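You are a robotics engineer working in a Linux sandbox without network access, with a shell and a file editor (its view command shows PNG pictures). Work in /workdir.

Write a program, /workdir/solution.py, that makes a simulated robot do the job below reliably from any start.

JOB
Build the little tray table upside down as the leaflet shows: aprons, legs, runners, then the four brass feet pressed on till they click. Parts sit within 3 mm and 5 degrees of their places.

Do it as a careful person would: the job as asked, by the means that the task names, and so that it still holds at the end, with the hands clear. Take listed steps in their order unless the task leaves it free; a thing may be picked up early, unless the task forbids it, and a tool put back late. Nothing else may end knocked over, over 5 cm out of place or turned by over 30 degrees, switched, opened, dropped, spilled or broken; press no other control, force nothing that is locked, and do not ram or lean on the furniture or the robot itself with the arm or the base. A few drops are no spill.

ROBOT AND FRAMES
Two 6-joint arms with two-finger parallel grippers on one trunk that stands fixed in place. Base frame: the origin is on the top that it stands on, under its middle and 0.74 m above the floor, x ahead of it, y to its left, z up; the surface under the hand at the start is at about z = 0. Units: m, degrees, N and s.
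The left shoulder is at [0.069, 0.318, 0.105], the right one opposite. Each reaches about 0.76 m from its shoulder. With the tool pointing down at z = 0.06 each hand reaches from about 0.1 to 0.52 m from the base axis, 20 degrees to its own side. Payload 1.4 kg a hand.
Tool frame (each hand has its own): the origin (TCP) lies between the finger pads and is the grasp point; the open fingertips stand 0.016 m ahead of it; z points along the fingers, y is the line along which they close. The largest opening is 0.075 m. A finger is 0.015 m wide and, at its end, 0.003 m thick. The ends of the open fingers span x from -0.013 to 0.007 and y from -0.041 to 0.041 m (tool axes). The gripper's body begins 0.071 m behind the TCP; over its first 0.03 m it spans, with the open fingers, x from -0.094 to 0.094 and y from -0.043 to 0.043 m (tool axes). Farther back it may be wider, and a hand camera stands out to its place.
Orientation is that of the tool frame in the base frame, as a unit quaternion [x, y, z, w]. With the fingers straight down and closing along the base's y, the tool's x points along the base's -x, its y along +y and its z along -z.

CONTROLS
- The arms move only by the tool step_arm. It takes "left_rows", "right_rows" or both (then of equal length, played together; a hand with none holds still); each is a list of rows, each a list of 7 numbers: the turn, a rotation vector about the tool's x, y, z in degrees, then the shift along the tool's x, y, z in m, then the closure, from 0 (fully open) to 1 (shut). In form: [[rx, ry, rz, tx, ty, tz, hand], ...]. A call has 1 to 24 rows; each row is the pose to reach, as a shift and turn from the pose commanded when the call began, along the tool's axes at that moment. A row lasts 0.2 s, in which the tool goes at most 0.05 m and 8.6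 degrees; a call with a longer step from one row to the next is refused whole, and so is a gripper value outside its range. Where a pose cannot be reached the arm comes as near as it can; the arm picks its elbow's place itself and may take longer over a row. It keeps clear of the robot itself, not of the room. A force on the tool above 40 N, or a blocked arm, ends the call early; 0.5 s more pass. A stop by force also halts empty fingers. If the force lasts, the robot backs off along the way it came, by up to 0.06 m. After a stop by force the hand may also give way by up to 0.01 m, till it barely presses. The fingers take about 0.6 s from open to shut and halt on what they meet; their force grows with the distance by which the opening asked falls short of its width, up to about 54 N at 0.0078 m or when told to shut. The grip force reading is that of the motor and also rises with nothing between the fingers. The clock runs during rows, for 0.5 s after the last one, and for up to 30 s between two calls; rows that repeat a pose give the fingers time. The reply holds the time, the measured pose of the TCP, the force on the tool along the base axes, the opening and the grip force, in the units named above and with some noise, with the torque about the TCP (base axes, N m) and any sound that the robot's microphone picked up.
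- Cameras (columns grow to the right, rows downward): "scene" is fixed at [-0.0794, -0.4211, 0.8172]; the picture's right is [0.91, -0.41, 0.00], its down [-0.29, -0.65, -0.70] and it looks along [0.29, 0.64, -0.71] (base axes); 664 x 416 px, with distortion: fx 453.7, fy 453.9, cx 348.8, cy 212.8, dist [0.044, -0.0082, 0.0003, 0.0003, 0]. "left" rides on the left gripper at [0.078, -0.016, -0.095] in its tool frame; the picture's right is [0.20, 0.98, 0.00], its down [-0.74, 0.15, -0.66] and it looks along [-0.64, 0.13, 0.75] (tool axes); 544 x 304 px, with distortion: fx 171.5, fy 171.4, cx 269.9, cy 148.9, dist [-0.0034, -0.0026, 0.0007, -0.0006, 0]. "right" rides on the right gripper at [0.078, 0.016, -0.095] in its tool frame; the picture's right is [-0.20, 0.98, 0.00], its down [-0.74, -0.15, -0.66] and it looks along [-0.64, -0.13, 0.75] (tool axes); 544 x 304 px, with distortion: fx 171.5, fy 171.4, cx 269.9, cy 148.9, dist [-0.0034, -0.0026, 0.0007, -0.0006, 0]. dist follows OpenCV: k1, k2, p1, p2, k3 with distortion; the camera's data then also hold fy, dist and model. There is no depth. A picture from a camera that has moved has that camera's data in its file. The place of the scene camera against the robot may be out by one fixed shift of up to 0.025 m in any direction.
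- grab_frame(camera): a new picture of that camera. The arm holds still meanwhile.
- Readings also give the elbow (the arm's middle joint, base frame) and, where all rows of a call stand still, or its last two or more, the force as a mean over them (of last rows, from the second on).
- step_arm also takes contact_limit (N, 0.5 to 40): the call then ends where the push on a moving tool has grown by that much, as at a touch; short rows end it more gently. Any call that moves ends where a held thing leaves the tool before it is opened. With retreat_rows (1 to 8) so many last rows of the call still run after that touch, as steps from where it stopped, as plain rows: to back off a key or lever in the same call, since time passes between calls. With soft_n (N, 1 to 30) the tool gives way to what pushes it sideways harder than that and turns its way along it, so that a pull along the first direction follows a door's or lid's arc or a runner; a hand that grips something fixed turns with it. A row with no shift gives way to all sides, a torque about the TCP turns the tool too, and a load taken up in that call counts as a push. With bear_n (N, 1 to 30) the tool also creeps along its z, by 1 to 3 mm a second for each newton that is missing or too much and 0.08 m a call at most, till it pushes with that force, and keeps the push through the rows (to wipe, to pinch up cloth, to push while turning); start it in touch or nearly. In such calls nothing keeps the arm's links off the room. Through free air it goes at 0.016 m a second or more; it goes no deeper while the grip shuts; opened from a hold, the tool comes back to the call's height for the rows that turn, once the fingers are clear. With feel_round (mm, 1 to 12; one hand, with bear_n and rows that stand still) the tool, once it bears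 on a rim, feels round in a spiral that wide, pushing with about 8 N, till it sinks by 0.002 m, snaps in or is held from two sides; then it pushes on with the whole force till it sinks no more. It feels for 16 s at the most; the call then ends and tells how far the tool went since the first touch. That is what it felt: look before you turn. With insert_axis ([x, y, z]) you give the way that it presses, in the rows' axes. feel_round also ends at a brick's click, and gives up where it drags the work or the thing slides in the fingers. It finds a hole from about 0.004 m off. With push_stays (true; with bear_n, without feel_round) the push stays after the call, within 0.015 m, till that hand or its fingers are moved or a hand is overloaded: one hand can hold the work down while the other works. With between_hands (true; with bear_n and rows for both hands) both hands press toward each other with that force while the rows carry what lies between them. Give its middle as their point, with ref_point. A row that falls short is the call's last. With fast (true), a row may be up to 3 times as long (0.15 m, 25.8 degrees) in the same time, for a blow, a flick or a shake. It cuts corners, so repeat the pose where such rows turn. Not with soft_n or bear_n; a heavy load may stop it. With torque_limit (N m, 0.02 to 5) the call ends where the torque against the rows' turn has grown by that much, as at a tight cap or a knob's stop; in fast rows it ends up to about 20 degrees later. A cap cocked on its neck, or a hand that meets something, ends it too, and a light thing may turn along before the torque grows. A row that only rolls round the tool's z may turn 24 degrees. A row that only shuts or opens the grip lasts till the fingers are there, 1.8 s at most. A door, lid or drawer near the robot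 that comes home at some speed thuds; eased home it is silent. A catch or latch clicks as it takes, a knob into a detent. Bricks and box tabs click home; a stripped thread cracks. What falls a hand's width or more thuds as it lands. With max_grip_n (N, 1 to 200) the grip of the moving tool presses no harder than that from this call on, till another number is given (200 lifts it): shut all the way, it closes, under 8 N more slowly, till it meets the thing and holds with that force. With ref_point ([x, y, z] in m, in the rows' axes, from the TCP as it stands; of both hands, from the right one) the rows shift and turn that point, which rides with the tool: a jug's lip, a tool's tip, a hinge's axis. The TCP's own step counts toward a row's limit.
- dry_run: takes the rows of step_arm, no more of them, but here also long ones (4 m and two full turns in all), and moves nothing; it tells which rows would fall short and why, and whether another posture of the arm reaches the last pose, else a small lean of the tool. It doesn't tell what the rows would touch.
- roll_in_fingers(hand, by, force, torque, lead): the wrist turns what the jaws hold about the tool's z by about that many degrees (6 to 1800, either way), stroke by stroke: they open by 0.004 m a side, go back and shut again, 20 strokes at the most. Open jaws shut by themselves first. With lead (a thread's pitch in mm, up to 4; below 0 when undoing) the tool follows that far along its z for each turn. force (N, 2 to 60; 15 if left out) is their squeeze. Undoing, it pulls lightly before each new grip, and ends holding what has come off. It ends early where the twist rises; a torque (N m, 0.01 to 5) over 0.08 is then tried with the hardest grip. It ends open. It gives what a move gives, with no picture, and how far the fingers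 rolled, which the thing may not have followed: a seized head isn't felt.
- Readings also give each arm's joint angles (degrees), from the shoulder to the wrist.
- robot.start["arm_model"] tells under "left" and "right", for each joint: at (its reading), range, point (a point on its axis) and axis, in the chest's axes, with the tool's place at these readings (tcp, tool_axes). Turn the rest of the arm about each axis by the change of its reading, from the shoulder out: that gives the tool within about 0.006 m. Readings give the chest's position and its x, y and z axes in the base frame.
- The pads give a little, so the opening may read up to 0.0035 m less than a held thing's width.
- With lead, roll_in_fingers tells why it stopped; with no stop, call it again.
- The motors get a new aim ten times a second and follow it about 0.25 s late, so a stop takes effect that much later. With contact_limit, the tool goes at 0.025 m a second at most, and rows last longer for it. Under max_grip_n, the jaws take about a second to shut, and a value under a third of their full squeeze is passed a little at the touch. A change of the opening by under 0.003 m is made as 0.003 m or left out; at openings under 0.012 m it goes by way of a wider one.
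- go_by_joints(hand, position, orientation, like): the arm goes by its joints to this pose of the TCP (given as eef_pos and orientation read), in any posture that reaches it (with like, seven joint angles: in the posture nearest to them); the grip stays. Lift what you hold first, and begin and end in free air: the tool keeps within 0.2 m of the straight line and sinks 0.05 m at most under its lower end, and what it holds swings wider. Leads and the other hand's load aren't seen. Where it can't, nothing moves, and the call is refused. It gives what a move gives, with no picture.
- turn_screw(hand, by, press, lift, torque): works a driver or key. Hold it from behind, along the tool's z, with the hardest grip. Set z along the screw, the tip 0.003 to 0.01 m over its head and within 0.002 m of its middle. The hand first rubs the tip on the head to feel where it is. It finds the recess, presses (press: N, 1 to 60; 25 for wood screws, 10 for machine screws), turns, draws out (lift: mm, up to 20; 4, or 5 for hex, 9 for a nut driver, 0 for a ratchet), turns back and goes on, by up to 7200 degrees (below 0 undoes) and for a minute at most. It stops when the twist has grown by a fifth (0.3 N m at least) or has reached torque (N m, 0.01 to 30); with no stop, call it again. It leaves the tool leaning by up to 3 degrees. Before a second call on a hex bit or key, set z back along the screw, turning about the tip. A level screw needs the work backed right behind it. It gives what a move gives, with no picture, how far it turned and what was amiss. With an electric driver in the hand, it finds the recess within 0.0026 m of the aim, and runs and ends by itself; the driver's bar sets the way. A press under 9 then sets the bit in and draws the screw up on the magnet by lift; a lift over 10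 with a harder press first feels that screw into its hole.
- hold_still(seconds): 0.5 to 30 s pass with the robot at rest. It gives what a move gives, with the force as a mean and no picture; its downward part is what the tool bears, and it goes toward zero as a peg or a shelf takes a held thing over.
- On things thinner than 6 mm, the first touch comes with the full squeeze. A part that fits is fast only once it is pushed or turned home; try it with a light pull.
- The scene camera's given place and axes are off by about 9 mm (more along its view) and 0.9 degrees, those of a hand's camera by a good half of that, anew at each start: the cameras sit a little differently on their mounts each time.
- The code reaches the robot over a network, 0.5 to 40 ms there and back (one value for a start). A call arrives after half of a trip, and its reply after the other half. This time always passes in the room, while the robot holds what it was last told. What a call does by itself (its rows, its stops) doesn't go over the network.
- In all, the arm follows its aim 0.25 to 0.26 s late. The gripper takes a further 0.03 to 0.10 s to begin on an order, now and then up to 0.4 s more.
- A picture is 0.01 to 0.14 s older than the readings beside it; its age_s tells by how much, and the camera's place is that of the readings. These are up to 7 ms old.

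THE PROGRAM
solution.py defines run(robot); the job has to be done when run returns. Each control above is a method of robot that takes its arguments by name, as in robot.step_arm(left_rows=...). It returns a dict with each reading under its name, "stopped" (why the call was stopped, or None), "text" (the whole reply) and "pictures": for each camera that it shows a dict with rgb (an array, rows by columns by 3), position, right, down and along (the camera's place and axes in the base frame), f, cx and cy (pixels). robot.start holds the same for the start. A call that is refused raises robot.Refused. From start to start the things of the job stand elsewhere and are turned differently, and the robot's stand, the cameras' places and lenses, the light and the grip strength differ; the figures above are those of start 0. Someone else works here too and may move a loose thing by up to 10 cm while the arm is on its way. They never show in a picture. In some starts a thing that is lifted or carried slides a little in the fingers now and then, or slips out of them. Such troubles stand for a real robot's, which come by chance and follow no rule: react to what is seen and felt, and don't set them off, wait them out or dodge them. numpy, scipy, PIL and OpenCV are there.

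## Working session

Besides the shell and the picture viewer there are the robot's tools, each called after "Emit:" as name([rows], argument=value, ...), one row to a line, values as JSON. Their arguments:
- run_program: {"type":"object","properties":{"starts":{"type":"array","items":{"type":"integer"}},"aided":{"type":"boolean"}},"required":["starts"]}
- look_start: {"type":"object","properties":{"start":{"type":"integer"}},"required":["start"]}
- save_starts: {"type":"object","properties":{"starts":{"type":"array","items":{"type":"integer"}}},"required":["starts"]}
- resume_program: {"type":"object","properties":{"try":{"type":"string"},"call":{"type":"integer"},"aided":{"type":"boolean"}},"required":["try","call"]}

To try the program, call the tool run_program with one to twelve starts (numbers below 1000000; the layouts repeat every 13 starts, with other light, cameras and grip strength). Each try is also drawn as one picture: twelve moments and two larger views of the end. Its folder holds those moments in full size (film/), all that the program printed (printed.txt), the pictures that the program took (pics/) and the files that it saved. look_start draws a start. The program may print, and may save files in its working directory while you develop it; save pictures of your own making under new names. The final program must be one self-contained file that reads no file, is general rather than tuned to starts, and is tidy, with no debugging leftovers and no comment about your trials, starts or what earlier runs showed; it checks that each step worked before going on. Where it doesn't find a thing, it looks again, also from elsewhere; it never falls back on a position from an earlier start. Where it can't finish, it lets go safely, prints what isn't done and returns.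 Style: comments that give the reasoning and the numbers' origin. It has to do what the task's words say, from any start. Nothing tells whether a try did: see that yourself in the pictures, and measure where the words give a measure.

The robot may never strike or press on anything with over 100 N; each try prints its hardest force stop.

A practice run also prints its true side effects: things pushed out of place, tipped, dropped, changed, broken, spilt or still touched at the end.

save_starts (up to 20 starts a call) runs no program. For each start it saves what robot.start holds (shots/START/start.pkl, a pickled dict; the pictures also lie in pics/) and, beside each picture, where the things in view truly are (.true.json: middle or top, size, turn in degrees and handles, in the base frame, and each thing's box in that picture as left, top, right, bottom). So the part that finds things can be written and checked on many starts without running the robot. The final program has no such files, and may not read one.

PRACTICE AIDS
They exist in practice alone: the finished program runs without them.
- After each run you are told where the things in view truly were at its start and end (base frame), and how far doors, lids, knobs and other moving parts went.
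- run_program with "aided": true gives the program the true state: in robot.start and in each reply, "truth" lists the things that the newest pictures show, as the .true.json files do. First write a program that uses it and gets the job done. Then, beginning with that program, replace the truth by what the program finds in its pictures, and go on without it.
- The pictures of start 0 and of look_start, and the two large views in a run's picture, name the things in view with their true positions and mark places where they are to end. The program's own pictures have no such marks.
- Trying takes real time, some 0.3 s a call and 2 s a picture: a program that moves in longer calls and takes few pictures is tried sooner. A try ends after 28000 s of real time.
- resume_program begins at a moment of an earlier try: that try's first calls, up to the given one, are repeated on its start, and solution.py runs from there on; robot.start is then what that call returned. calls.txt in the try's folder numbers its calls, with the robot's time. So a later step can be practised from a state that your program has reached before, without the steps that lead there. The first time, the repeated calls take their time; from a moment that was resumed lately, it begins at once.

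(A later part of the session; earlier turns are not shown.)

```bash
cd /workdir && cat src/c_vision.py
```

```text
# ------------------------------------------------------------------------------ fitting outlines

EDGE_STEP = 0.08        # a step in log colour that is as likely an edge as grain
EDGE_ERROR = 0.6        # px; well above the scatter of single points, since neighbours err alike


def chroma(rgb):
    """Log of red over green, of green over blue, and of green."""
    log = np.log(rgb + 8)
    return np.stack([log[..., 0] - log[..., 1], log[..., 1] - log[..., 2], log[..., 1]], -1)


class View:
    """A hand camera's picture, with the joint angles and the opening at which it was taken."""

    def __init__(self, picture, arm, width):
        self.arm, self.width = arm, width
        self.lens = (picture["f"], picture["fy"], picture["cx"], picture["cy"], *picture["dist"][:4])
        self.q = solve(arm_base(arm.side), camera_pose(picture) @ inv(arm.nominal_mount))
        self.rgb = cv2.GaussianBlur(np.asarray(picture["rgb"], np.float32), (0, 0), 0.6)
        self.open = np.zeros(self.rgb.shape[:2], np.uint8)
        self.open[2:-2, 2:-2] = 1

    def mask_gripper(self):
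        covered = np.zeros_like(self.open)
        for hull in gripper_hulls(self.width):
            pixels = self.project(carry(inv(self.arm.mount()), hull))
            cv2.fillConvexPoly(covered, cv2.convexHull(np.rint(pixels).astype(np.int32)), 1)
        self.open[cv2.dilate(covered, np.ones((5, 5))) > 0] = 0

    def project(self, points):
        f, fy, cx, cy, k1, k2, p1, p2 = self.lens
        depth = np.maximum(points[..., 2], 1e-3)
        x, y = points[..., 0] / depth, points[..., 1] / depth
        r = np.minimum(x * x + y * y, 4)
        radial = 1 + k1 * r + k2 * r * r
        return np.stack([f * (x * radial + 2 * p1 * x * y + p2 * (r + 2 * x * x)) + cx,
                         fy * (y * radial + p1 * (r + 2 * y * y) + 2 * p2 * x * y) + cy], -1)

    def shows(self, pixels):
        rows, columns = self.open.shape
        return self.open[np.clip(pixels[..., 1] + 0.5, 0, rows - 1).astype(int),
                         np.clip(pixels[..., 0] + 0.5, 0, columns - 1).astype(int)] > 0

    def colours(self, pixels):
        return cv2.remap(self.rgb, pixels.astype(np.float32), None, cv2.INTER_LINEAR,
                         borderMode=cv2.BORDER_REPLICATE)

    def tints(self):
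        """How much each pixel looks like dark wood, light wood, brass, bamboo and paper, from 0 to 1.

        Colours are taken relative to the bench, which cancels the camera's cast.  As (u, v) these
        five then measure about (0.32, 0.1), (0.15, 0.27), (0.13, 0.6), (0.04, 0.22) and (-0.12, -0.22).
        """
        u, v, light = np.moveaxis(chroma(self.rgb) - self.arm.bench_colour, -1, 0)
        red = ramp(u - 0.6 * v, 0.06, 0.18)
        return np.stack([red * ramp(v, -0.3, -0.15),
                         ramp(u + 0.6 * v, 0.08, 0.22) * ramp(u - 0.3 * v, 0, 0.04) * (1 - red),
                         ramp(v - 1.7 * u, 0.1, 0.3) * ramp(v, 0.2, 0.45),
                         ramp(v - 1.7 * u, 0.05, 0.12) * ramp(v, 0.08, 0.16),
                         ramp(-v, 0.08, 0.18) * ramp(-u, 0, 0.06) * ramp(light, -0.3, 0)], -1).astype(np.float32)


def camera_pose(picture):
    u, _, v = np.linalg.svd(np.array([picture["right"], picture["down"], picture["along"]]).T)
    T = shift(*picture["position"])
    T[:3, :3] = u @ v
    return T


class Outline:
    """A shape's edge points as they fall in a view when it has the pose T in the camera's frame."""

    def __init__(self, view, shape, T, hiders):
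        eye = inv(T)[:3, 3]
        point, along, outward, rule, trust = shape.edges(eye)
        seen = carry(T, point)
        pixel = view.project(seen)
        keep = (seen[:, 2] > 0.02) & view.shows(pixel) & ~hiders.hide(np.zeros(3), seen, 1.8 * MM)
        keep &= ~Boxes(shape.cores).hide(eye, point, 0)
        point, along, outward, seen = point[keep], along[keep], outward[keep], seen[keep]
        self.view, self.pixel, self.rule, self.trust = view, pixel[keep], rule[keep], trust[keep]
        rate = np.stack([view.project(seen + T[:3, k] * 1e-5) - self.pixel for k in range(3)], -1) * 1e5
        normal = unit(np.einsum("nij,nj->ni", rate, along))[:, ::-1] * (1, -1)
        slope = np.einsum("ni,nij->nj", normal, rate)
        sign = np.where((slope * outward).sum(1) < 0, -1, 1)[:, None]
        self.normal = normal * sign
        self.jacobian = np.c_[np.cross(point, slope), slope] * sign     # px outward for a twist

    def __len__(self):
        return len(self.pixel)

    def scan(self, reach):
        """Across each point: offsets in half pixels, colours there, edge strength, and what is in sight."""
        offsets = np.arange(-reach - 1, reach + 1.01, 0.5)
        pixels = self.pixel[:, None] + self.normal[:, None] * offsets[:, None]
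        aside = self.normal[:, None, ::-1] * (1, -1)
        colour = sum(self.view.colours(pixels + k * aside) for k in (-1, 0, 1)) / 3
        log = np.log(colour + 8)
        step = log[:, 4:] - log[:, :-4]
        # An edge that isn't of the expected colour still counts a little: glare hides colours.
        ruled = self.rule.any(1)[:, None]
        strength = np.maximum(np.einsum("nsk,nk->ns", step, self.rule), norm(step) * np.where(ruled, 0.1, 0.3))
        return offsets[2:-2], colour, strength, self.view.shows(pixels[:, 2:-2])

    def nearest_edges(self, reach):
        """The offset to the best edge within reach of each point, to a fraction of a pixel, and its weight."""
        offsets, colour, strength, _ = self.scan(reach + 1)
        # Blur is symmetric in light, not in grey levels; the power 1.5 leaves the least bias.
        light = colour ** 1.5
        slope = norm(light[:, 3:-1] - light[:, 1:-3])
        strength = strength * peaks(slope)
        best = np.clip((strength * np.exp(-(offsets / reach) ** 2)).argmax(1), 1, len(offsets) - 2)
        rows = np.arange(len(self))
        before, at, after = (slope[rows, best + k] for k in (-1, 0, 1))
        between = np.clip((before - after) / (2 * (before - 2 * at + after) - 1e-9), -0.6, 0.6)
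        return offsets[best] + 0.5 * between, belief(strength[rows, best])


def peaks(values):
    found = np.zeros(values.shape, bool)
    found[:, 1:-1] = (values[:, 1:-1] >= values[:, 2:]) & (values[:, 1:-1] > values[:, :-2])
    return found


def belief(strength):
    return strength ** 2 / (strength ** 2 + EDGE_STEP ** 2)


def search(outline, expected, cov, rng):
    """The twist that lays most of the outline on edges, by hill climbing from many draws of the prior."""
    J, information = outline.jacobian, np.linalg.inv(cov)
    reach = int(np.clip(3 * np.sqrt(np.median(((J @ cov) * J).sum(1))) + 3, 4, 45))
    offsets, _, strength, in_sight = outline.scan(reach)
    strength = strength * peaks(strength) * in_sight
    best = np.argsort(-strength, 1)[:, :8]
    weight, place = belief(np.take_along_axis(strength, best, 1)) * outline.trust[:, None], offsets[best]
    draws = expected + rng.standard_normal((160, 6)) @ np.linalg.cholesky(cov).T
    draws[0] = 0
    products, rows = (J[:, :, None] * J[:, None]).reshape(-1, 36), np.arange(len(J))
    for blur in [b for b in (4, 2, 1) if b <= reach / 2]:
        pull = weight[:, None] * np.exp(-0.5 * ((offsets[:, None] - place[:, None]) / blur) ** 2)
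        goal, pull = np.take_along_axis(place, pull.argmax(2), 1), pull.max(2)
        pull[:, [0, -1]] = 0
        for step in range(5):
            at = np.clip(np.rint((draws @ J.T + reach) * 2), 0, 4 * reach).astype(int)
            w = pull[rows, at] * 0.3 / blur ** 2
            if step < 4:
                pulled = (w * goal[rows, at]) @ J + information @ expected
                draws = np.linalg.solve((w @ products).reshape(-1, 6, 6) + information, pulled[..., None])[..., 0]
        off = draws - expected
        score = 0.3 * (pull[rows, at] + 0.3 * ~in_sight[rows, at]).sum(1) - 0.5 * ((off @ information) * off).sum(1)
        draws = draws[np.argsort(-score)[:len(draws) // 2]]
    return draws[0]


class Fit:
    """A shape fitted to a view, starting from the pose expected in the camera's frame and its covariance."""

    FEWEST_POINTS = 12

    def __init__(self, view, shape, expected, cov, hiders):
        self.pose, self.points, self.quality, self.surprise, self.merit = expected, 0, 0.0, 0.0, 0.0
        cov = cov + spread(0.01, 0.01)
        rng, information = np.random.default_rng(0), np.linalg.inv(cov)
        for reach in (None, None, None, 2, 2, 1.5):
            outline = Outline(view, shape, self.pose, hiders)
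            if len(outline) < self.FEWEST_POINTS:
                return
            J, back = outline.jacobian, twist(inv(self.pose) @ expected)
            if reach is None:
                if np.median(((J @ cov) * J).sum(1)) > 0.5 ** 2:
                    self.pose = self.pose @ delta(search(outline, back, cov, rng))
                continue
            offset, weight = outline.nearest_edges(reach)
            x = np.zeros(6)
            for tolerance in (0.6 * reach, 0.4 * reach, 0.5, 0.4):
                w = weight * outline.trust / (1 + ((offset - J @ x) / tolerance) ** 2) ** 2 / EDGE_ERROR ** 2
                self.information = (J.T * w) @ J
                x = np.linalg.solve(self.information + information, (J.T * w) @ offset + information @ back)
            self.pose = self.pose @ delta(x)
        self.outline, self.support = outline, weight * (np.abs(offset - J @ x) < 0.8)
        # Edges within a thing show only where the light happens to set them off, so they count less.
        self.points = len(outline)
        self.quality = np.average(self.support, weights=np.where(outline.rule.any(1), 1, 0.25) * outline.trust)
        self.change = twist(inv(expected) @ self.pose)
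        self.surprise = np.sqrt(self.change @ information @ self.change)
        self.merit = self.quality - 0.005 * self.surprise ** 2


class Snapshot:
    """The creases of a held part as its camera saw them, to tell later whether it has slid in the pads.

    Fitting its outline anew wouldn't do, since edges in the background can pass for its own.
    """

    # Twists in the pads' frame: turns about the line of closing, shifts across, and mostly downward.
    SLIDES = grid((0,), range(-10, 11), (0,), range(-2, 3), (0,), np.arange(-12, 3.1, 0.5)) * np.repeat([DEG, MM], 3)
    ODDNESS = 0.01 * ((SLIDES / (1, 2.5 * DEG, 1, 0.8 * MM, 1, 4 * MM)) ** 2).sum(1)

    def __init__(self, view, part, pads):
        into = inv(view.arm.mount())
        eye, points = inv(into @ part.local)[:3, 3], []
        for (centre, half), axis in itertools.product(part.shape.boxes, (X, Y, Z)):
            ticks = [np.arange(0.4 * MM - h, h, 0.7 * MM) for h in half]
            ticks[axis] = [np.copysign(half[axis], eye[axis] - centre[axis, 3])]
            points.append(carry(centre, grid(*ticks)))
        points = np.vstack(points)
        points = carry(inv(pads) @ part.local, points[~Boxes(part.shape.boxes).hide(eye, points, -0.1 * MM)])
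        pixels = view.project(carry(into @ pads, points))
        chosen = np.unique(np.rint(pixels), axis=0, return_index=True)[1]
        chosen = chosen[view.shows(pixels[chosen])]
        chosen = chosen[::1 + len(chosen) // 1500]
        self.pixels, self.pads = pixels[chosen], pads
        self.rates = [view.project(carry(into @ pads @ delta(step), points[chosen])) - self.pixels
                      for step in np.eye(6) * 1e-4]
        self.pattern = self.creases(view, self.pixels[None])[0]

    @staticmethod
    def creases(view, pixels):
        """A slide moves the part up or down in the picture, so only steps that way count."""
        edges = belief(norm(cv2.Sobel(np.log(view.rgb + 8), -1, 0, 1)) / 4)
        found = cv2.remap(edges - cv2.GaussianBlur(edges, (0, 0), 2.5), np.float32(pixels), None, cv2.INTER_LINEAR)
        found *= view.shows(pixels)
        return unit(found - found.mean(1, keepdims=True))

    def slide(self, view):
        """The part's move in the tool frame, or None.  Other light alone makes a slide match up to 0.1 better."""
        pixels = np.float32(self.pixels) + np.tensordot(np.float32(self.SLIDES * 1e4), np.float32(self.rates), 1)
        match = self.creases(view, pixels) @ self.pattern
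        best, still = (match - self.ODDNESS).argmax(), self.ODDNESS.argmin()
        note("slide", match[still], match[best], self.SLIDES[best] * SC)
        if match[best] > max(match[still] + 0.13, 0.33):
            return self.pads @ delta(self.SLIDES[best]) @ inv(self.pads)
        return None
```

```bash
cd /workdir && cat src/d_filter.py
```

```text
# ---------------------------------------------------------------------------------- the filter

class Filter:
    """One Kalman filter over everything.  Each owner keeps its own mean and a block of the covariance."""

    def __init__(self):
        self.cov, self.owners = np.zeros((0, 0)), []

    def join(self, owner, cov):
        start, count = len(self.cov), len(cov)
        self.cov = np.pad(self.cov, (0, count))
        owner.block = slice(start, start + count)
        self.cov[owner.block, owner.block] = cov
        self.owners.append(owner)

    def leave(self, owner):
        start, count = owner.block.start, owner.block.stop - owner.block.start
        self.cov = np.delete(np.delete(self.cov, owner.block, 0), owner.block, 1)
        self.owners.remove(owner)
        for other in self.owners:
            if other.block.start > start:
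                other.block = slice(other.block.start - count, other.block.stop - count)

    def recast(self, owner, J, cov):
        """The owner's error becomes J times the present state, and a new part of this covariance."""
        self.cov[owner.block] = J @ self.cov
        self.cov[:, owner.block] = self.cov @ J.T
        self.loosen(owner, cov)

    def loosen(self, owner, cov):
        self.cov[owner.block, owner.block] += cov

    def rows(self, *blocks):
        """A Jacobian over the whole state from (owner, its columns) pairs."""
        J = np.zeros((6, len(self.cov)))
        for owner, columns in blocks:
            J[:, owner.block] += columns
        return J

    def update(self, J, expected_cov, change, information):
        """Take in a fit that moved by change from a prior of expected_cov and added this information."""
        gain = self.cov @ J.T
        step = gain @ np.linalg.solve(expected_cov, change)
        self.cov -= gain @ np.linalg.solve(np.eye(6) + information @ expected_cov, information) @ gain.T
        self.cov = (self.cov + self.cov.T) / 2
        for owner in self.owners:
            owner.correct(step[owner.block])


class Thing:
    """Something with a pose: on the bench (no parent), set in the top, or in a hand."""

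    def __init__(self, shape, pose, parent=None):
        self.shape, self.local, self.parent = shape, pose, parent

    def correct(self, step):
        self.local = self.local @ delta(step)

    @property
    def pose(self):
        return self.local if self.parent is None else self.parent.pose @ self.local

    def boxes(self, frame=np.eye(4)):
        pose = frame @ self.pose
        return [(pose @ centre, half) for centre, half in self.shape.boxes]


class ArmModel:
    """Where an arm truly is, given its readings.

    Its errors are: offsets of the joints, the stand of its base, the camera's seat on the gripper,
    bending under its weight, and play in the gears, which changes with every move.  Their likely
    sizes were measured on this kind of arm, with its camera against things of known place.
    """

    OFFSET, STAND, SEAT, BEND, PLAY = (slice(6 * k, 6 * k + 6) for k in range(5))
    PLAY_SIZE = np.array([0.11, 0.03, 0.03, 0.04, 0.05, 0.09]) * DEG

    def __init__(self, side, nominal_mount):
        self.side, self.nominal_mount, self.bench_colour = side, nominal_mount, None
        self.errors = np.zeros(30)
        self.errors[self.STAND][Y] = -0.85 * DEG
        self.errors[self.BEND] = np.array([0, 0.03, 0.05, 0.65, 0.9, 0]) * DEG      # for each N m
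        self.q = self.seen_at = np.zeros(6)

    def prior(self):
        return np.diag(np.r_[(np.array([0.6, 0.6, 0.6, 2.5, 1.7, 2.2]) * DEG) ** 2,
                             np.diag(spread(0.35, (11, 3.5, 2.5))), np.diag(spread(0.4, 4.5)),
                             (np.array([0, 0.05, 0.05, 0.3, 0.4, 0]) * DEG) ** 2, self.PLAY_SIZE ** 2])

    def correct(self, step):
        self.errors = self.errors + step

    def base(self):
        return arm_base(self.side) @ delta(self.errors[self.STAND])

    def mount(self):
        return delta(self.errors[self.SEAT]) @ self.nominal_mount

    def misreading(self, q):
        """True joint angles less the read ones."""
        torques = weight_torques(chain(arm_base(self.side), q))
        return self.errors[self.OFFSET] + self.errors[self.BEND] * torques + self.errors[self.PLAY]

    def tool(self, q):
        return chain(self.base(), q + self.misreading(q))[-1]

    @property
    def pose(self):
        return self.tool(self.q)

    def joints_for(self, tool):
        """The readings at which the tool truly has this pose."""
        true = solve(self.base(), tool)
        return true - self.misreading(true - self.errors[self.OFFSET])

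    def camera(self, q):
        """The camera's pose and the twists (base frame) that the arm's errors give it."""
        frames = chain(self.base(), q + self.misreading(q))
        joints = joint_twists(frames)
        columns = np.hstack([joints, adjoint(self.base()), adjoint(frames[-1]),
                             joints * weight_torques(frames), joints])
        return frames[-1] @ self.mount(), columns


class Scene:
    """The arms and the things, and how a picture corrects them."""

    # No picture is trusted beyond this: lenses and models have errors of their own.
    FLOOR = spread(0.03, 0.05)

    def __init__(self, arms):
        self.filter, self.arms, self.things = Filter(), arms, []
        for arm in arms:
            self.filter.join(arm, arm.prior())

    def add(self, shape, pose, cov, parent=None):
        thing = Thing(shape, pose, parent)
        self.filter.join(thing, cov)
        self.things.append(thing)
        return thing

    def remove(self, thing):
        self.filter.leave(thing)
        self.things.remove(thing)

    @contextlib.contextmanager
    def tentatively(self):
        """Whatever is added or believed in here is forgotten afterward."""
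        items = [self, self.filter, *self.filter.owners]
        saved = [{name: copy.copy(value) for name, value in vars(item).items()
                  if isinstance(value, (list, np.ndarray))} for item in items]
        yield
        for item, state in zip(items, saved):
            vars(item).update(state)

    def attach(self, thing, parent, kept=np.eye(6), cov=0.0):
        """Hand a thing over to another parent.  Of its error there, kept stays and cov is added."""
        J = self.rows(thing, 1) + self.rows(parent, -1)
        J = kept @ adjoint(inv(thing.pose)) @ J
        thing.local, thing.parent = inv(parent.pose) @ thing.pose if parent else thing.pose, parent
        self.filter.recast(thing, J, cov)

    def rows(self, owner, sign):
        """The twist (base frame) that the filter's errors give to a thing or to an arm's tool."""
        if owner is None:
            return 0.0
        if isinstance(owner, Thing):
            return self.filter.rows((owner, sign * adjoint(owner.pose))) + self.rows(owner.parent, sign)
        columns = owner.camera(owner.q)[1]
        columns[:, owner.SEAT] = 0
        return self.filter.rows((owner, sign * columns))

    def begin(self, view):
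        """Before a new view: the play is partly forgotten, the more so the farther the arm has moved."""
        arm, cov = view.arm, self.filter.cov
        kept = 0.8 * np.exp(-np.abs(view.q - arm.seen_at).max() / (10 * DEG))
        play = np.arange(arm.block.start, arm.block.stop)[arm.PLAY]
        cov[play] *= kept
        cov[:, play] *= kept
        cov[play, play] += (1 - kept ** 2) * arm.PLAY_SIZE ** 2
        arm.errors[arm.PLAY] *= kept
        arm.seen_at = view.q

    def expect(self, view, thing):
        """The thing's pose in the camera's frame and its Jacobian over the filter's state."""
        arm = view.arm
        blocks = [(thing, np.eye(6))] if thing in self.things else []
        if thing.parent is arm:
            columns = np.zeros((6, len(arm.errors)))
            columns[:, arm.SEAT] = -adjoint(inv(thing.local))
            return inv(arm.mount()) @ thing.local, self.filter.rows(*blocks, (arm, columns))
        camera, columns = arm.camera(view.q)
        if isinstance(thing.parent, Thing):
            blocks.append((thing.parent, adjoint(inv(thing.local))))
        return inv(camera) @ thing.pose, self.filter.rows(*blocks, (arm, -adjoint(inv(thing.pose)) @ columns))

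    def hiders(self, view, thing):
        into = inv(view.arm.camera(view.q)[0])
        return Boxes([box for other in self.things if other is not thing for box in other.boxes(into)])

    def fit(self, view, thing, extra=0.0):
        """Fit without believing it yet; extra is the covariance of a move that the thing may have made."""
        expected, J = self.expect(view, thing)
        cov = J @ self.filter.cov @ J.T + self.FLOOR + extra
        fit = Fit(view, thing.shape, expected, cov, self.hiders(view, thing))
        fit.thing, fit.rows, fit.cov, fit.extra = thing, J, cov, extra
        return fit

    def believe(self, fit):
        if np.any(fit.extra):
            self.filter.loosen(fit.thing, fit.extra)
        self.filter.update(fit.rows, fit.cov, fit.change, fit.information)

    def observe(self, view, thing, move=None, quality=0.4):
        """Fit the thing and believe the fit if it is good.  A move is assumed only if it fits clearly better."""
        fit = self.fit(view, thing)
        if move is not None and fit.merit < 0.85:
            moved = self.fit(view, thing, move)
            if moved.merit > fit.merit + 0.1:
                fit = moved
        fit.good = fit.quality >= quality and fit.surprise < 6
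        if fit.good:
            self.believe(fit)
        return fit
```

```bash
cd /workdir && cat src/e_motion.py
```

```text
# -------------------------------------------------------------------------------------- motion

FULL_WIDTH, FINGERTIP = 0.075, 0.016
# How far a joint may stand from its aim before its motor overcomes the friction.
STICTION = np.array([0.2, 0.33, 0.5, 0.4, 0.35, 0.3]) * DEG
STIFFNESS = np.array([80, 80, 80, 10, 10, 10])      # N m/rad: force readings against how far the joints give


class Trouble(Exception):
    """A step didn't work."""


def tool_pose(heading, tilt):
    """Fingers down, the camera looking toward heading, and the fingers leaning that way by tilt."""
    return turn(Z, heading) @ turn(Y, -np.asarray(tilt)) @ FINGERS_DOWN


def gripper_balls(width):
    """Balls (centre and radius, tool frame) that fill the fingers, the gripper's body and its camera."""
    balls = [(x, y, -85, 22) for x in (-72, -45, -15) for y in (-24, 0, 24)]
    balls += [(x, y, -93, 22) for x in (15, 45, 74) for y in (-21, 21)]
    balls += [(-44, 0, -130, 50), (20, 0, -130, 35), (80, 0, -118, 40)]
    for z in (14.4, 8, 1, -7, -16, -27, -40, -56):
        radius = np.interp(z, (-48, -12, 16), (12, 4, 1.5))
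        front, back = 6 - radius, np.interp(z, (-69, 16), (-83, -6)) + radius
        for x in np.linspace(front, back, 2 + int((front - back) / max(7, 2.5 * radius))):
            balls += [(x, side * (width / 2 / MM + radius), z, radius) for side in (1, -1)]
    return np.array(balls) * MM


def shape_balls(shape):
    """Balls that fill a part, in its own frame."""
    balls = []
    for centre, half in shape.boxes:
        radius = min(half)
        axes = [np.linspace(radius - h, h - radius, 1 + int(np.ceil((h - radius) / 0.007))) for h in half]
        balls += [(*point, 1.2 * radius) for point in carry(centre, grid(*axes))]
    return np.array(balls)


def placed(T, balls):
    centres = carry(T, balls[:, :3])
    return np.concatenate([centres, np.broadcast_to(balls[:, 3:], centres.shape[:-1] + (1,))], -1)


def clearance(obstacles, balls):
    """From each obstacle (first axis) to the nearest ball of each set."""
    return (obstacles.distance(balls[..., :3]) - balls[..., 3]).min(-1)


LINK_BALLS = {1: np.array([(0, 0, z, 0.045) for z in (0.13, 0.2, 0.264)]),
              2: np.array([(x, 0, 0.06, 0.04) for x in (0.06, 0.12, 0.18, 0.245)]),
              3: np.array([(0, 0, -0.05, 0.045)])}


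# The robot stops short where these balls of the gripper would meet its columns, their foot plates
# or the pole, each taken as a rod with a radius (mapped with dry_run, good to about 1 cm).
GUARDS = np.array([(-23, 0, -47, 82), (92, 0, -85, 34)]) * MM
TRUNK = Boxes([(shift(0.06, y), (0, 0, 0.095)) for y in (0.3, -0.3)]
              + [(shift(0.07, y), (0, 0.082, 0.061)) for y in (0.3, -0.3)] + [(shift(), (0, 0, 0.2))])
TRUNK_RADII = np.array([0.044, 0.044, 0, 0, 0.03])


def straight(start, goal, count):
    """So many poses along the straight way from start to goal, the goal included."""
    change = twist(inv(start) @ goal)
    return np.array([start @ delta(change * (k + 1) / count) for k in range(count)])


class Arm(ArmModel):
    """One arm: what it was last told, what it reads, and the ways to move it."""

    def __init__(self, robot, side):
        self.robot, self.side, self.closure, self.snapped = robot, side, 0.0, False
        self.held = self.snapshot = None
        super().__init__(side, inv(self.read_pose(robot.start)) @ camera_pose(robot.start["pictures"][side]))
        self.read(robot.start)
        self.aim = self.sent = self.q
        self.sent_known, self.refused = False, np.zeros((0, 6))
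        self.lag, self.lag_looks = np.zeros(6), 0

    def read_pose(self, reply):
        T = shift(*reply[self.side + "_eef_pos"])
        T[:3, :3] = Rotation.from_quat(reply[self.side + "_orientation"]).as_matrix()
        return T

    def read(self, reply):
        self.q = solve(arm_base(self.side), self.read_pose(reply))
        self.width, self.reply = reply[self.side + "_width"], reply

    def commanded(self, q):
        return chain(arm_base(self.side), np.asarray(q))[-1]

    def rows(self, path, closure):
        """The rows of a call that runs through these joint aims."""
        changes = inv(self.commanded(self.sent)) @ self.commanded(path - self.lag)
        changes = [twist(T) / np.repeat([DEG, 1], 3) for T in changes]
        return {self.side + "_rows": [[*change.round(6).tolist(), float(closure)] for change in changes]}

    def play(self, path):
        """Run through these joint aims, one to a row.  Raises Trouble if the robot stops short."""
        for first in range(0, len(path), 20):       # 20 rows stay under half a turn
            aims = path[first:first + 20]
            self.read(self.robot.step_arm(**self.rows(aims, self.closure)))
            self.snapped |= any(sound in str(self.reply.get("heard")) for sound in ("snap", "click"))
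            self.aim, self.sent = aims[-1], aims[-1] - self.lag
            if self.reply["stopped"] or "out of reach" in self.reply["text"]:
                if not self.reply["stopped"]:
                    self.refused = np.vstack([self.refused, self.q])
                self.aim, self.sent, self.sent_known = self.q, self.q, False
                raise Trouble(f"the {self.side} arm stopped short ({self.reply['stopped'] or 'out of reach'})")

    def learn_lag(self):
        """Settled in free air, the arm rests up to a millimetre off its aim, and much the same nearby."""
        self.lag_looks += 1
        self.lag = self.lag + np.clip(self.q - self.sent - self.lag, -STICTION, STICTION) / (self.lag_looks + 0.3)

    def accepts(self, tool):
        """Close to the trunk, ask the robot whether it would go to this true pose, and remember a no."""
        q = self.joints_for(tool)
        if self.trunk_gaps(q).min() > 0.02:
            return True
        self.resync()
        above, inward = self.raised(q[0]), q + np.array([0, -0.4, 0.8, -0.4, 0, 0]) * DEG      # 3 mm to spare
        path = np.vstack([np.linspace(self.aim, above, 8), np.linspace(above, inward, 8)])
        if "fall short" not in self.robot.dry_run(**self.rows(path, self.closure))["text"]:
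            return True
        self.refused = np.vstack([self.refused, q])
        return False

    def resync(self):
        """Rows count from the commanded pose, which only an absolute move makes known."""
        if not self.sent_known:
            T = self.commanded(self.sent)
            self.read(self.robot.go_by_joints(hand=self.side, position=T[:3, 3].tolist(),
                                              orientation=Rotation.from_matrix(T[:3, :3]).as_quat().tolist(),
                                              like=self.reply[self.side + "_joint angles"]))
            self.sent_known = not self.reply["stopped"]

    def between(self, start, goal, stride):
        """Joint aims from start to goal, gently started and stopped, the tool going at most stride a row."""
        poses = self.commanded(np.linspace(start, goal, 9))
        steps = np.array([twist(inv(a) @ b) for a, b in zip(poses, poses[1:])])
        rows = 8 * max(norm(steps[:, 3:]).max() / stride, norm(steps[:, :3]).max() / (8 * DEG))
        speed = np.r_[0.5, np.ones(max(0, int(np.ceil(rows)) - 1)), 0.5]
        return start + (goal - start) * (np.cumsum(speed) / speed.sum())[:, None]

    def glide(self, waypoints, stride=0.04):
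        stops = [self.aim, *waypoints]
        self.play(np.vstack([self.between(a, b, stride) for a, b in zip(stops, stops[1:])]))

    def line(self, goal, stride=0.008):
        """Joint aims along the straight way from the present aim to a true pose of the tool."""
        start = self.tool(self.aim)
        change = twist(inv(start) @ goal)
        count = 1 + int(max(norm(change[3:]) / stride, norm(change[:3]) / (3 * DEG)))
        return np.array([self.joints_for(T) for T in straight(start, goal, count)])

    def shake(self, q):
        """A back-and-forth of each joint by its stiction, signed so that the fingertips move least."""
        frames = chain(arm_base(self.side), q)
        twists = adjoint(inv(frames[-1] @ shift(z=FINGERTIP))) @ joint_twists(frames)
        patterns = grid((1,), *[(1, -1)] * 5) * STICTION
        return patterns[norm(patterns @ twists[3:].T).argmin()]

    def settling(self, q, count=12):
        """A fading shake leaves each joint in the middle of its friction band: 0.4 mm off instead of 2."""
        k = np.arange(count + 1)
        return q + self.shake(q) * (4 * (1 - k / count) * (-1.0) ** k)[:, None]

    def go(self, goal, stride=0.008, settle=False):
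        path = self.line(goal, stride)
        if (self.slacks(path) < np.minimum(0, self.slacks(self.aim)) - 2 * DEG).any():
            raise Trouble("the way leaves the arm's range")
        self.play(np.vstack([path, self.settling(path[-1])]) if settle else path)

    def press(self, tool, point, newtons):
        """Press straight down on a point that the tool meets at this pose.

        Aiming lower would do it too, but the soft joints would then push aside nearly as hard.
        """
        q = self.joints_for(tool)
        twists = joint_twists(chain(self.base(), q + self.errors[self.OFFSET]))
        torques = twists.T @ np.r_[np.cross(point, -UP), -UP] * newtons
        self.play(np.linspace(self.aim, q + torques / STIFFNESS, 6)[1:])

    def grip(self, width):
        self.closure = 1 - width / FULL_WIDTH
        self.play(np.array([self.aim]))

    def trunk_gaps(self, q):
        return np.moveaxis(clearance(TRUNK, placed(self.commanded(q), GUARDS)), 0, -1) - TRUNK_RADII

    def slacks(self, q):
        """How far joint aims keep from each limit, in rad; a gap of 1 cm counts as a degree.

        The limits are the joints' ends, the trunk, the swing axis under the wrist, and refused aims.
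        """
        frames = chain(arm_base(self.side), q)
        gaps = np.concatenate([self.trunk_gaps(q) + 0.015, (inv(frames[0]) @ frames[-2])[..., X, 3:] - 0.04], -1)
        refused = np.abs(q[..., None, :] - self.refused).max(-1) - 3 * DEG
        return np.concatenate([q - LOWEST, HIGHEST - q, gaps * DEG / 0.01, refused], -1)

    def room(self, tools):
        """The least slack at true poses of the tool; the wrist must be in range truly as well as by its reading."""
        true = solve(self.base(), tools)
        return np.minimum(self.slacks(true - self.errors[self.OFFSET]).min(-1), (HIGHEST - np.abs(true))[..., 3:].min(-1))

    def leaning(self, tool):
        """This pose of the tool, its fingers leaning outward as far as the wrist needs to reach it."""
        out = tool[:3, 3] - self.base()[:3, 3]
        spot = shift(*tool[:3, 3]) @ turn(Z, np.arctan2(out[Y], out[X]))
        leans = spot @ turn(Y, -np.arange(0, 50) * DEG) @ inv(spot) @ tool
        room = self.room(leans)
        return leans[np.minimum(room, 0).argmax()]

    def balls(self, q, width=None, load=True):
        """The balls of arm, gripper and held part in the base frame, for joint aims q (... x 6)."""
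        frames = chain(self.base(), q + self.errors[self.OFFSET])
        balls = [placed(frames[k], LINK_BALLS[k]) for k in LINK_BALLS]
        balls.append(placed(frames[-1], gripper_balls(self.width if width is None else width)))
        if self.held and load:
            balls.append(placed(frames[-1] @ self.held.local, shape_balls(self.held.shape)))
        return np.concatenate(balls, -2)

    def raised(self, swing):
        """Drawn in and high, where the arm is in nobody's way."""
        return np.r_[swing, np.array([-28, 105, 68, 0, 0]) * DEG]

    def route(self, goal, obstacles, rng, margin=0.025):
        """Waypoints to the joint aim goal that keep a margin, which may shrink toward tight ends."""
        ends = np.array([self.aim, goal])
        tight, end_points = clearance(obstacles, self.balls(ends))[..., None], self.commanded(ends)[:, None, :3, 3]
        least = np.minimum(2 * DEG, self.slacks(ends).min(0)) - 0.2 * DEG

        def free(a, b):
            q = np.linspace(a, b, 3 + int(np.abs(b - a).max() / (2 * DEG)))
            away = norm(self.commanded(q)[:, :3, 3] - end_points)
            needed = np.minimum(margin, (tight - 0.002 + 0.15 * away).min(1))
            return (self.slacks(q) > least).all() and (clearance(obstacles, self.balls(q)) > needed).all()

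        if free(*ends):
            return [goal]
        # Grow a tree from each end, mostly upward and inward, until the two see each other.
        trees = [[[ends[0]]], [[goal]]]
        for attempt in range(600):
            mine, other = trees[attempt % 2], trees[1 - attempt % 2]
            path = mine[rng.integers(len(mine))] if rng.random() < 0.5 else mine[0]
            toward = self.raised(path[-1][0]) + rng.normal(0, 1, 6) * (15, 20, 20, 20, 20, 50) * DEG
            node = np.clip(path[-1] + (toward - path[-1]) * rng.uniform(0.15, 1), LOWEST + 3 * DEG, HIGHEST - 3 * DEG)
            if free(path[-1], node):
                mine.append(path + [node])
                for back in sorted(other, key=lambda p: np.abs(p[-1] - node).max())[:3]:
                    if free(node, back[-1]):
                        way = (mine[-1] + back[::-1])[::1 - 2 * (attempt % 2)]
                        k = 1
                        while k < len(way) - 1:
                            if free(way[k - 1], way[k + 1]):
                                del way[k]
                            else:
                                k += 1
                        return way[1:]
        raise Trouble("no free way")
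```

```bash
cd /workdir && cat src/f_finding.py src/g_plan.py
```

```text
# -------------------------------------------------------------------------------- finding things

def silhouette(view, boxes):
    """The pixels that these boxes (base frame) cover in a view."""
    covered, into, nearest = np.zeros_like(view.open), inv(view.arm.camera(view.q)[0]), 0.02
    for pose, half in boxes:
        corners = carry(into @ pose, grid((1, -1), (1, -1), (1, -1)) * half)
        ahead, behind = corners[corners[:, 2] > nearest], corners[corners[:, 2] <= nearest, None]
        cuts = behind + (ahead - behind) * (nearest - behind[..., 2:]) / (ahead - behind)[..., 2:]
        if len(ahead):
            pixels = view.project(np.vstack([ahead, *cuts]))
            cv2.fillConvexPoly(covered, cv2.convexHull((pixels * 16).astype(np.int32)), 1, shift=4)
    return covered > 0


def bench_colour(views):
    """The median colour of the work area in these views, most of which is bare bench and trays."""
    points, colours = grid(np.arange(0.08, 0.46, 0.01), np.arange(-0.55, 0.55, 0.01), (0,)), []
    for view in views:
        seen = carry(inv(view.arm.camera(view.q)[0]), points)
        pixels = view.project(seen)
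        colours.append(view.colours(pixels[None])[0, view.shows(pixels) & (seen[:, 2] > 0.03)])
    return np.median(chroma(np.vstack(colours)), 0)


def tint_cover(view, thing, counted=True):
    """The sum of the thing's own tint over its silhouette, and the number of those pixels."""
    inside = silhouette(view, thing.boxes()) & (view.open > 0) & counted
    return np.array([view.tints[inside, thing.shape.tint].sum(), inside.sum()])


class Search:
    """How a shape is looked for: the heights of the layers, its turns, its likely height and the doubt left."""

    def __init__(self, heights, yaws, rest, degrees, millimetres, least_share=0.35):
        self.heights, self.yaws, self.rest = heights, np.array(yaws) * DEG, rest
        self.cov, self.least_share = spread(degrees, millimetres), least_share


# Parts stand on the bench or 5 mm higher in a tray, and a runner may lie askew on a tray's rim.
# Brass mirrors its surroundings, so only a small share of a foot shows its tint.
HALF_TURN = range(0, 180, 4)
SEARCHES = {
    TOP: Search((0.018,), HALF_TURN, 0, (0, 0, 4), (12, 12, 0.1)),
    LEAFLET: Search((0.005,), range(-130, -49, 4), 0, (0, 0, 3), (12, 12, 0.1), 0.1),
    BASKET: Search((0.02,), range(0, 90, 10), 0, 1, 1),
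    LONG_APRON: Search((0.022,), HALF_TURN, 0.004, (0.3, 0.3, 2), (7, 5, 2.5)),
    SHORT_APRON: Search((0.022,), HALF_TURN, 0.004, (0.3, 0.3, 3), (7, 5, 2.5)),
    RUNNER: Search((0.018,), HALF_TURN, 0.008, (12, 3, 2), (6, 5, 7)),
    LEG: Search((0.03, 0.06, 0.09), (0,), 0.004, (0.3, 0.3, 12), (7, 7, 2.5)),
    FOOT: Search((0.012,), (0,), 0.003, (0.5, 0.5, 0), (5, 5, 2.5), 0.08)}
KNOWN_TURN = spread((0.3, 0.3, 1.2), (4, 4, 2.5))


class Trial:
    """A guess at a thing, fitted to a survey's views, but not yet believed."""

    def __init__(self, survey, shape, pose, hinted=False):
        self.shape, self.hinted = shape, hinted
        self.cov = KNOWN_TURN if hinted else SEARCHES[shape].cov
        with survey.scene.tentatively():
            thing = survey.scene.add(shape, pose, self.cov)
            self.quality = survey.measure(thing) if len(shape.sharp) else 1.0
            self.pose = thing.pose

    def score(self, survey):
        """Tint over root area is a matched filter: greatest for the true shape, whatever the contrast."""
        tint, area = survey.cover(Thing(self.shape, self.pose))
        self.share = tint / area
        if tint < SEARCHES[self.shape].least_share * area or not (self.hinted or survey.vacant(self.shape, self.pose)):
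            return 0.0
        return (1.2 if self.hinted else 1) * self.quality * tint / np.sqrt(area)


def clearness(trial):
    return trial.quality


class Survey:
    """Finds things in a set of views.

    The views are laid over each other as seen from above; what stands at the height of such a layer
    is sharp in it.  The likely spots are then tried by fitting the shape in the nearest views.
    """

    CELL = 2 * MM
    POINTS = (grid(range(320), range(-460, 460), (0,)) * CELL).reshape(320, -1, 3).astype(np.float32)

    def __init__(self, scene, views):
        self.scene, self.views = scene, views

    def layer(self, height, picture):
        """The mean over the views of picture(view), near and steep views counting most."""
        total, weights = 0.0, 0.02
        for view in self.views:
            camera = view.arm.camera(view.q)[0]
            seen = carry((inv(camera) @ shift(z=height)).astype(np.float32), self.POINTS)
            pixels = view.project(seen).astype(np.float32)
            weight = view.shows(pixels) * (seen[..., 2] > 0.03) * (camera[Z, 3] - height) * 0.09 / norm(seen) ** 3
            total = total + weight * cv2.remap(picture(view), pixels, None, cv2.INTER_LINEAR)
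            weights = weights + weight
        return (total / weights).astype(np.float32)

    def unexplained(self, view, tint, but=None):
        """The pixels that no known thing of this tint covers, nor the leaflet with its drawings."""
        return ~silhouette(view, [box for thing in self.scene.things for box in thing.boxes()
                                  if thing is not but and thing.shape.tint in (tint, PAPER)])

    def cover(self, thing):
        return sum(tint_cover(view, thing, self.unexplained(view, thing.shape.tint, but=thing))
                   for view in self.views) + (0, 20)

    def likely(self, shape, count):
        """The poses at which the shape's footprint is most filled with its tint, and the ground round it least."""
        search, (half_x, half_y, _) = SEARCHES[shape], shape.boxes[0][1]
        layer = np.min([self.layer(height, lambda view: view.tints[..., shape.tint] * self.unexplained(view, shape.tint))
                        for height in search.heights], 0)
        margin = 0.012 + 0.1 * half_y
        cells = int((np.hypot(half_x, half_y) + margin) / self.CELL)
        side, answers = np.arange(-cells, cells + 1) * self.CELL, []
        for yaw in search.yaws:
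            beyond = np.abs(carry(turn(Z, -yaw), grid(side, side, (0,))))[:, :2] - (half_x, half_y)
            beyond = beyond.max(1).reshape(len(side), -1)
            inside, around = beyond <= 0, (beyond > 0.3 * margin) & (beyond < margin)
            answers.append(cv2.filter2D(layer, -1, inside / inside.sum() - around / around.sum(),
                                        borderType=cv2.BORDER_CONSTANT))
        best, which, poses = np.max(answers, 0), np.argmax(answers, 0), []
        while len(poses) < count and best.max() > 0.2 * search.least_share:
            at = np.unravel_index(best.argmax(), best.shape)
            pose = shift(*self.POINTS[at][:2], search.rest) @ turn(Z, search.yaws[which[at]])
            best[(np.abs(carry(inv(pose), self.POINTS))[..., :2] < (half_x + margin, half_y + margin)).all(-1)] = 0
            # What doesn't fit on the bench there may lie on the top.
            poses += [pose for pose in (pose, shift(z=TOP_HEIGHT) @ pose) if self.vacant(shape, pose, 0.004)][:1]
        return poses

    def vacant(self, shape, pose, depth=0.0):
        """Whether the shape's core could stand there, at most so deep in a known thing."""
        boxes = Boxes([box for thing in self.scene.things for box in thing.boxes()])
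        return boxes.distance(carry(pose, shape_balls(shape)[:, :3])).min(initial=1) > 0.002 - depth

    def measure(self, thing):
        """Fit the thing in the views that show it best.  Gives the mean quality of the fits."""
        def sight(view):
            expected = self.scene.expect(view, thing)[0]
            return (len(Outline(view, thing.shape, expected, self.scene.hiders(view, thing)))
                    / (norm(expected[:3, 3]) + 0.1) ** 2)

        # The top is large and sharp: it is what the arms' errors are learned from.
        count, quality = (10, 0.6) if thing.shape is TOP else (4, 0.25)
        fits = []
        for view in sorted(self.views, key=sight, reverse=True)[:count]:
            self.scene.begin(view)
            fits.append(self.scene.observe(view, thing, quality=quality))
        return np.average([fit.quality * fit.good for fit in fits], weights=[fit.points + 1 for fit in fits])

    def best_trial(self, shape, pose):
        trial = Trial(self, shape, pose)
        if shape is LEG:        # first the turn of the square block, then which way its slot runs
            trial = max(trial, *(Trial(self, shape, pose @ turn(Z, yaw * DEG)) for yaw in (30, 60)), key=clearness)
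            trial = max(trial, Trial(self, shape, trial.pose @ turn(Z, np.pi / 2)), key=clearness)
        return trial

    def accept(self, shape, pose, cov):
        thing = self.scene.add(shape, pose, cov)
        if shape.tint in (DARK_WOOD, LIGHT_WOOD, BRASS):
            self.measure(thing)
        return thing

    def find(self, wanted, hints=()):
        """Add so many things of each shape to the scene, the clearest first.  The hints are tried too.

        Each thing found takes its pixels out of the search, which lets fainter ones stand out in the next round.
        """
        wanted, found = dict(wanted), []
        trials = [Trial(self, hint.shape, hint.pose, hinted=True) for hint in hints if wanted.get(hint.shape)]
        for least_quality in (0.48, 0.3):
            trials += [self.best_trial(shape, pose) for shape, count in wanted.items() if count
                       for pose in self.likely(shape, 2 * count + 1)]
            while True:
                scores = {trial: trial.score(self) for trial in trials
                          if wanted[trial.shape] and trial.quality > least_quality}
                best = max(scores, key=scores.get, default=None)
                if not scores.get(best):
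                    break
                note("found", best.shape.name, best.pose[:3, 3] / MM, best.quality, best.share, scores[best], best.hinted)
                found.append(self.accept(best.shape, best.pose, best.cov))
                wanted[best.shape] -= 1
        return found

    def square_up(self, legs):
        """Legs in a row straddle the rail, so their slots run along the row."""
        for count in range(len(legs), 2, -1):
            for row in itertools.combinations(legs, count):
                spots = np.array([leg.pose[:2, 3] for leg in row])
                _, (_, across), ((x, y), _) = np.linalg.svd(spots - spots.mean(0), full_matrices=False)
                if across < 0.005:
                    for leg in row:
                        self.scene.remove(leg)
                        self.accept(LEG, shift(*leg.pose[:3, 3]) @ turn(Z, np.arctan2(y, x)), KNOWN_TURN)
                    return

    def roughness(self):
        """Where the bench shows fine detail in all views alike, as the rims of the trays do, from 0 to 1."""
        def detail(view):
            light = chroma(view.rgb)[..., 2]
            return np.clip(light - cv2.GaussianBlur(light, (0, 0), 5), -0.3, 0.3)

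        # The grain of the bench stays under 0.03.
        rough = ramp(cv2.GaussianBlur(np.abs(self.layer(0.008, detail)), (0, 0), 2), 0.025, 0.1)

        def at(points):
            cells = np.rint((points - self.POINTS[0, 0]) / self.CELL).astype(int)
            return rough[cells[..., X].clip(0, len(rough) - 1), cells[..., Y].clip(0, rough.shape[1] - 1)]

        return at


# ------------------------------------------------------------------------------------ planning

TILTS = np.arange(-25, 31, 5) * DEG     # forward, the camera sinks; backward, the fingers' backs do
TIP_HALF = 0.006                        # half the width of a fingertip


class Kind:
    """How the parts of one shape are held and where they go.

    places are poses in the top's frame; entry is how far above its place a part first meets the
    work.  grasps holds tool poses in the part's frame, a row for each turn that leaves the part
    looking the same.  The best grasp is the first of offsets, which leaves the near end in sight.
    """

    def __init__(self, shape, places, entry, thickness, tip_height, offsets=(0,), headings=(0,), turns=2):
        self.shape, self.places, self.entry, self.thickness = shape, places, entry, thickness
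        self.tip_height, half = tip_height, shape.boxes[0][1]
        self.corners = grid((half[X], -half[X]), (half[Y], -half[Y]), (0,))
        self.turns = turn(Z, np.arange(turns) * 2 * np.pi / turns)
        offset, heading, tilt = grid(offsets, np.multiply(headings, DEG), TILTS).T
        if shape is LEG:        # the pads' middle goes between the two beads of the shaft
            grasps = shift(z=tip_height + FINGERTIP) @ tool_pose(heading, tilt)
        else:                   # the lower corner of the fingertips stays at tip_height
            grasps = (shift(-offset, 0, tip_height + TIP_HALF * np.abs(np.sin(tilt)))
                      @ tool_pose(heading, tilt) @ shift(z=-FINGERTIP))
        self.grasps = self.turns[:, None] @ grasps
        self.dislike = (((tilt + 5 * DEG) / (30 * DEG)) ** 2 + np.abs(offset - offsets[0]) / 0.02
                        + 0.7 * np.sin(heading) ** 2)
        # Neighbouring aprons stand 14 mm apart, so the fingers go down only 4 mm from a part.
        self.opening = thickness + (0.008 if thickness < 0.01 else 0.012)


def kinds():
    """The leaflet's steps in their order."""
    floor, across = TOP_HEIGHT - GROOVE_DEPTH, turn(Z, np.pi / 2)
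    sides, (x, y) = np.array([1, -1]), grid((LEG_X, -LEG_X), (LEG_Y, -LEG_Y)).T
    runner_level = floor + LEG_SHOULDER
    peg = LEG_HEIGHT - LEG_SHOULDER
    return [
        Kind(LONG_APRON, shift(0, sides * LEG_Y, floor), GROOVE_DEPTH, 0.008, 0.0115, (0.042, 0.06, 0.02)),
        Kind(SHORT_APRON, shift(sides * SHORT_APRON_X, 0, floor) @ across, GROOVE_DEPTH, 0.008, 0.0115, (0, 0.02, 0.036, -0.02)),
        Kind(LEG, shift(x, y, floor), APRON_HEIGHT, 0.018, 0.0575, headings=range(0, 180, 15)),
        Kind(RUNNER, shift(sides * LEG_X, 0, runner_level) @ across, peg, 0.024, 0.002, (0.016, 0.035, -0.01)),
        Kind(FOOT, shift(x, y, runner_level + RUNNER_HEIGHT), peg - RUNNER_HEIGHT, 0.018, 0.0025, turns=24)]


def strain(arm, tools, lift, width, obstacles):
    """The cost of working at these tool poses and lift above them: endless if out of reach or blocked."""
    both = np.stack([tools, shift(z=lift) @ tools])
    room, cost = arm.room(both).min(0), np.full(tools.shape[:-2], np.inf)
    reached = room > 0
    if reached.any():
        balls = arm.balls(solve(arm.base(), both[:, reached]) - arm.errors[arm.OFFSET], width, load=False)
        balls[..., 3] *= np.where(balls[..., 3] > 0.02, 1.2, 1)      # the bulk is less well known than the tips
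        gap = clearance(obstacles.near(balls, 0.03), balls).min((0, 1), initial=0.03)
        cost[reached] = np.where(gap > 0, 3 * np.exp(-gap / 0.003) + 3 * np.exp(-room[reached] / (3 * DEG)), np.inf)
    return cost


class Move:
    """Which arm takes which part with which grasp, and where to: a place in the top, or a spot on the bench."""

    def __init__(self, cost, arm, part, grasp, goal, final, last_tool):
        self.cost, self.arm, self.part, self.grasp, self.goal, self.final = cost, arm, part, grasp, goal, final
        self.tools = [last_tool] if arm.held else [part.pose @ grasp, last_tool]
```

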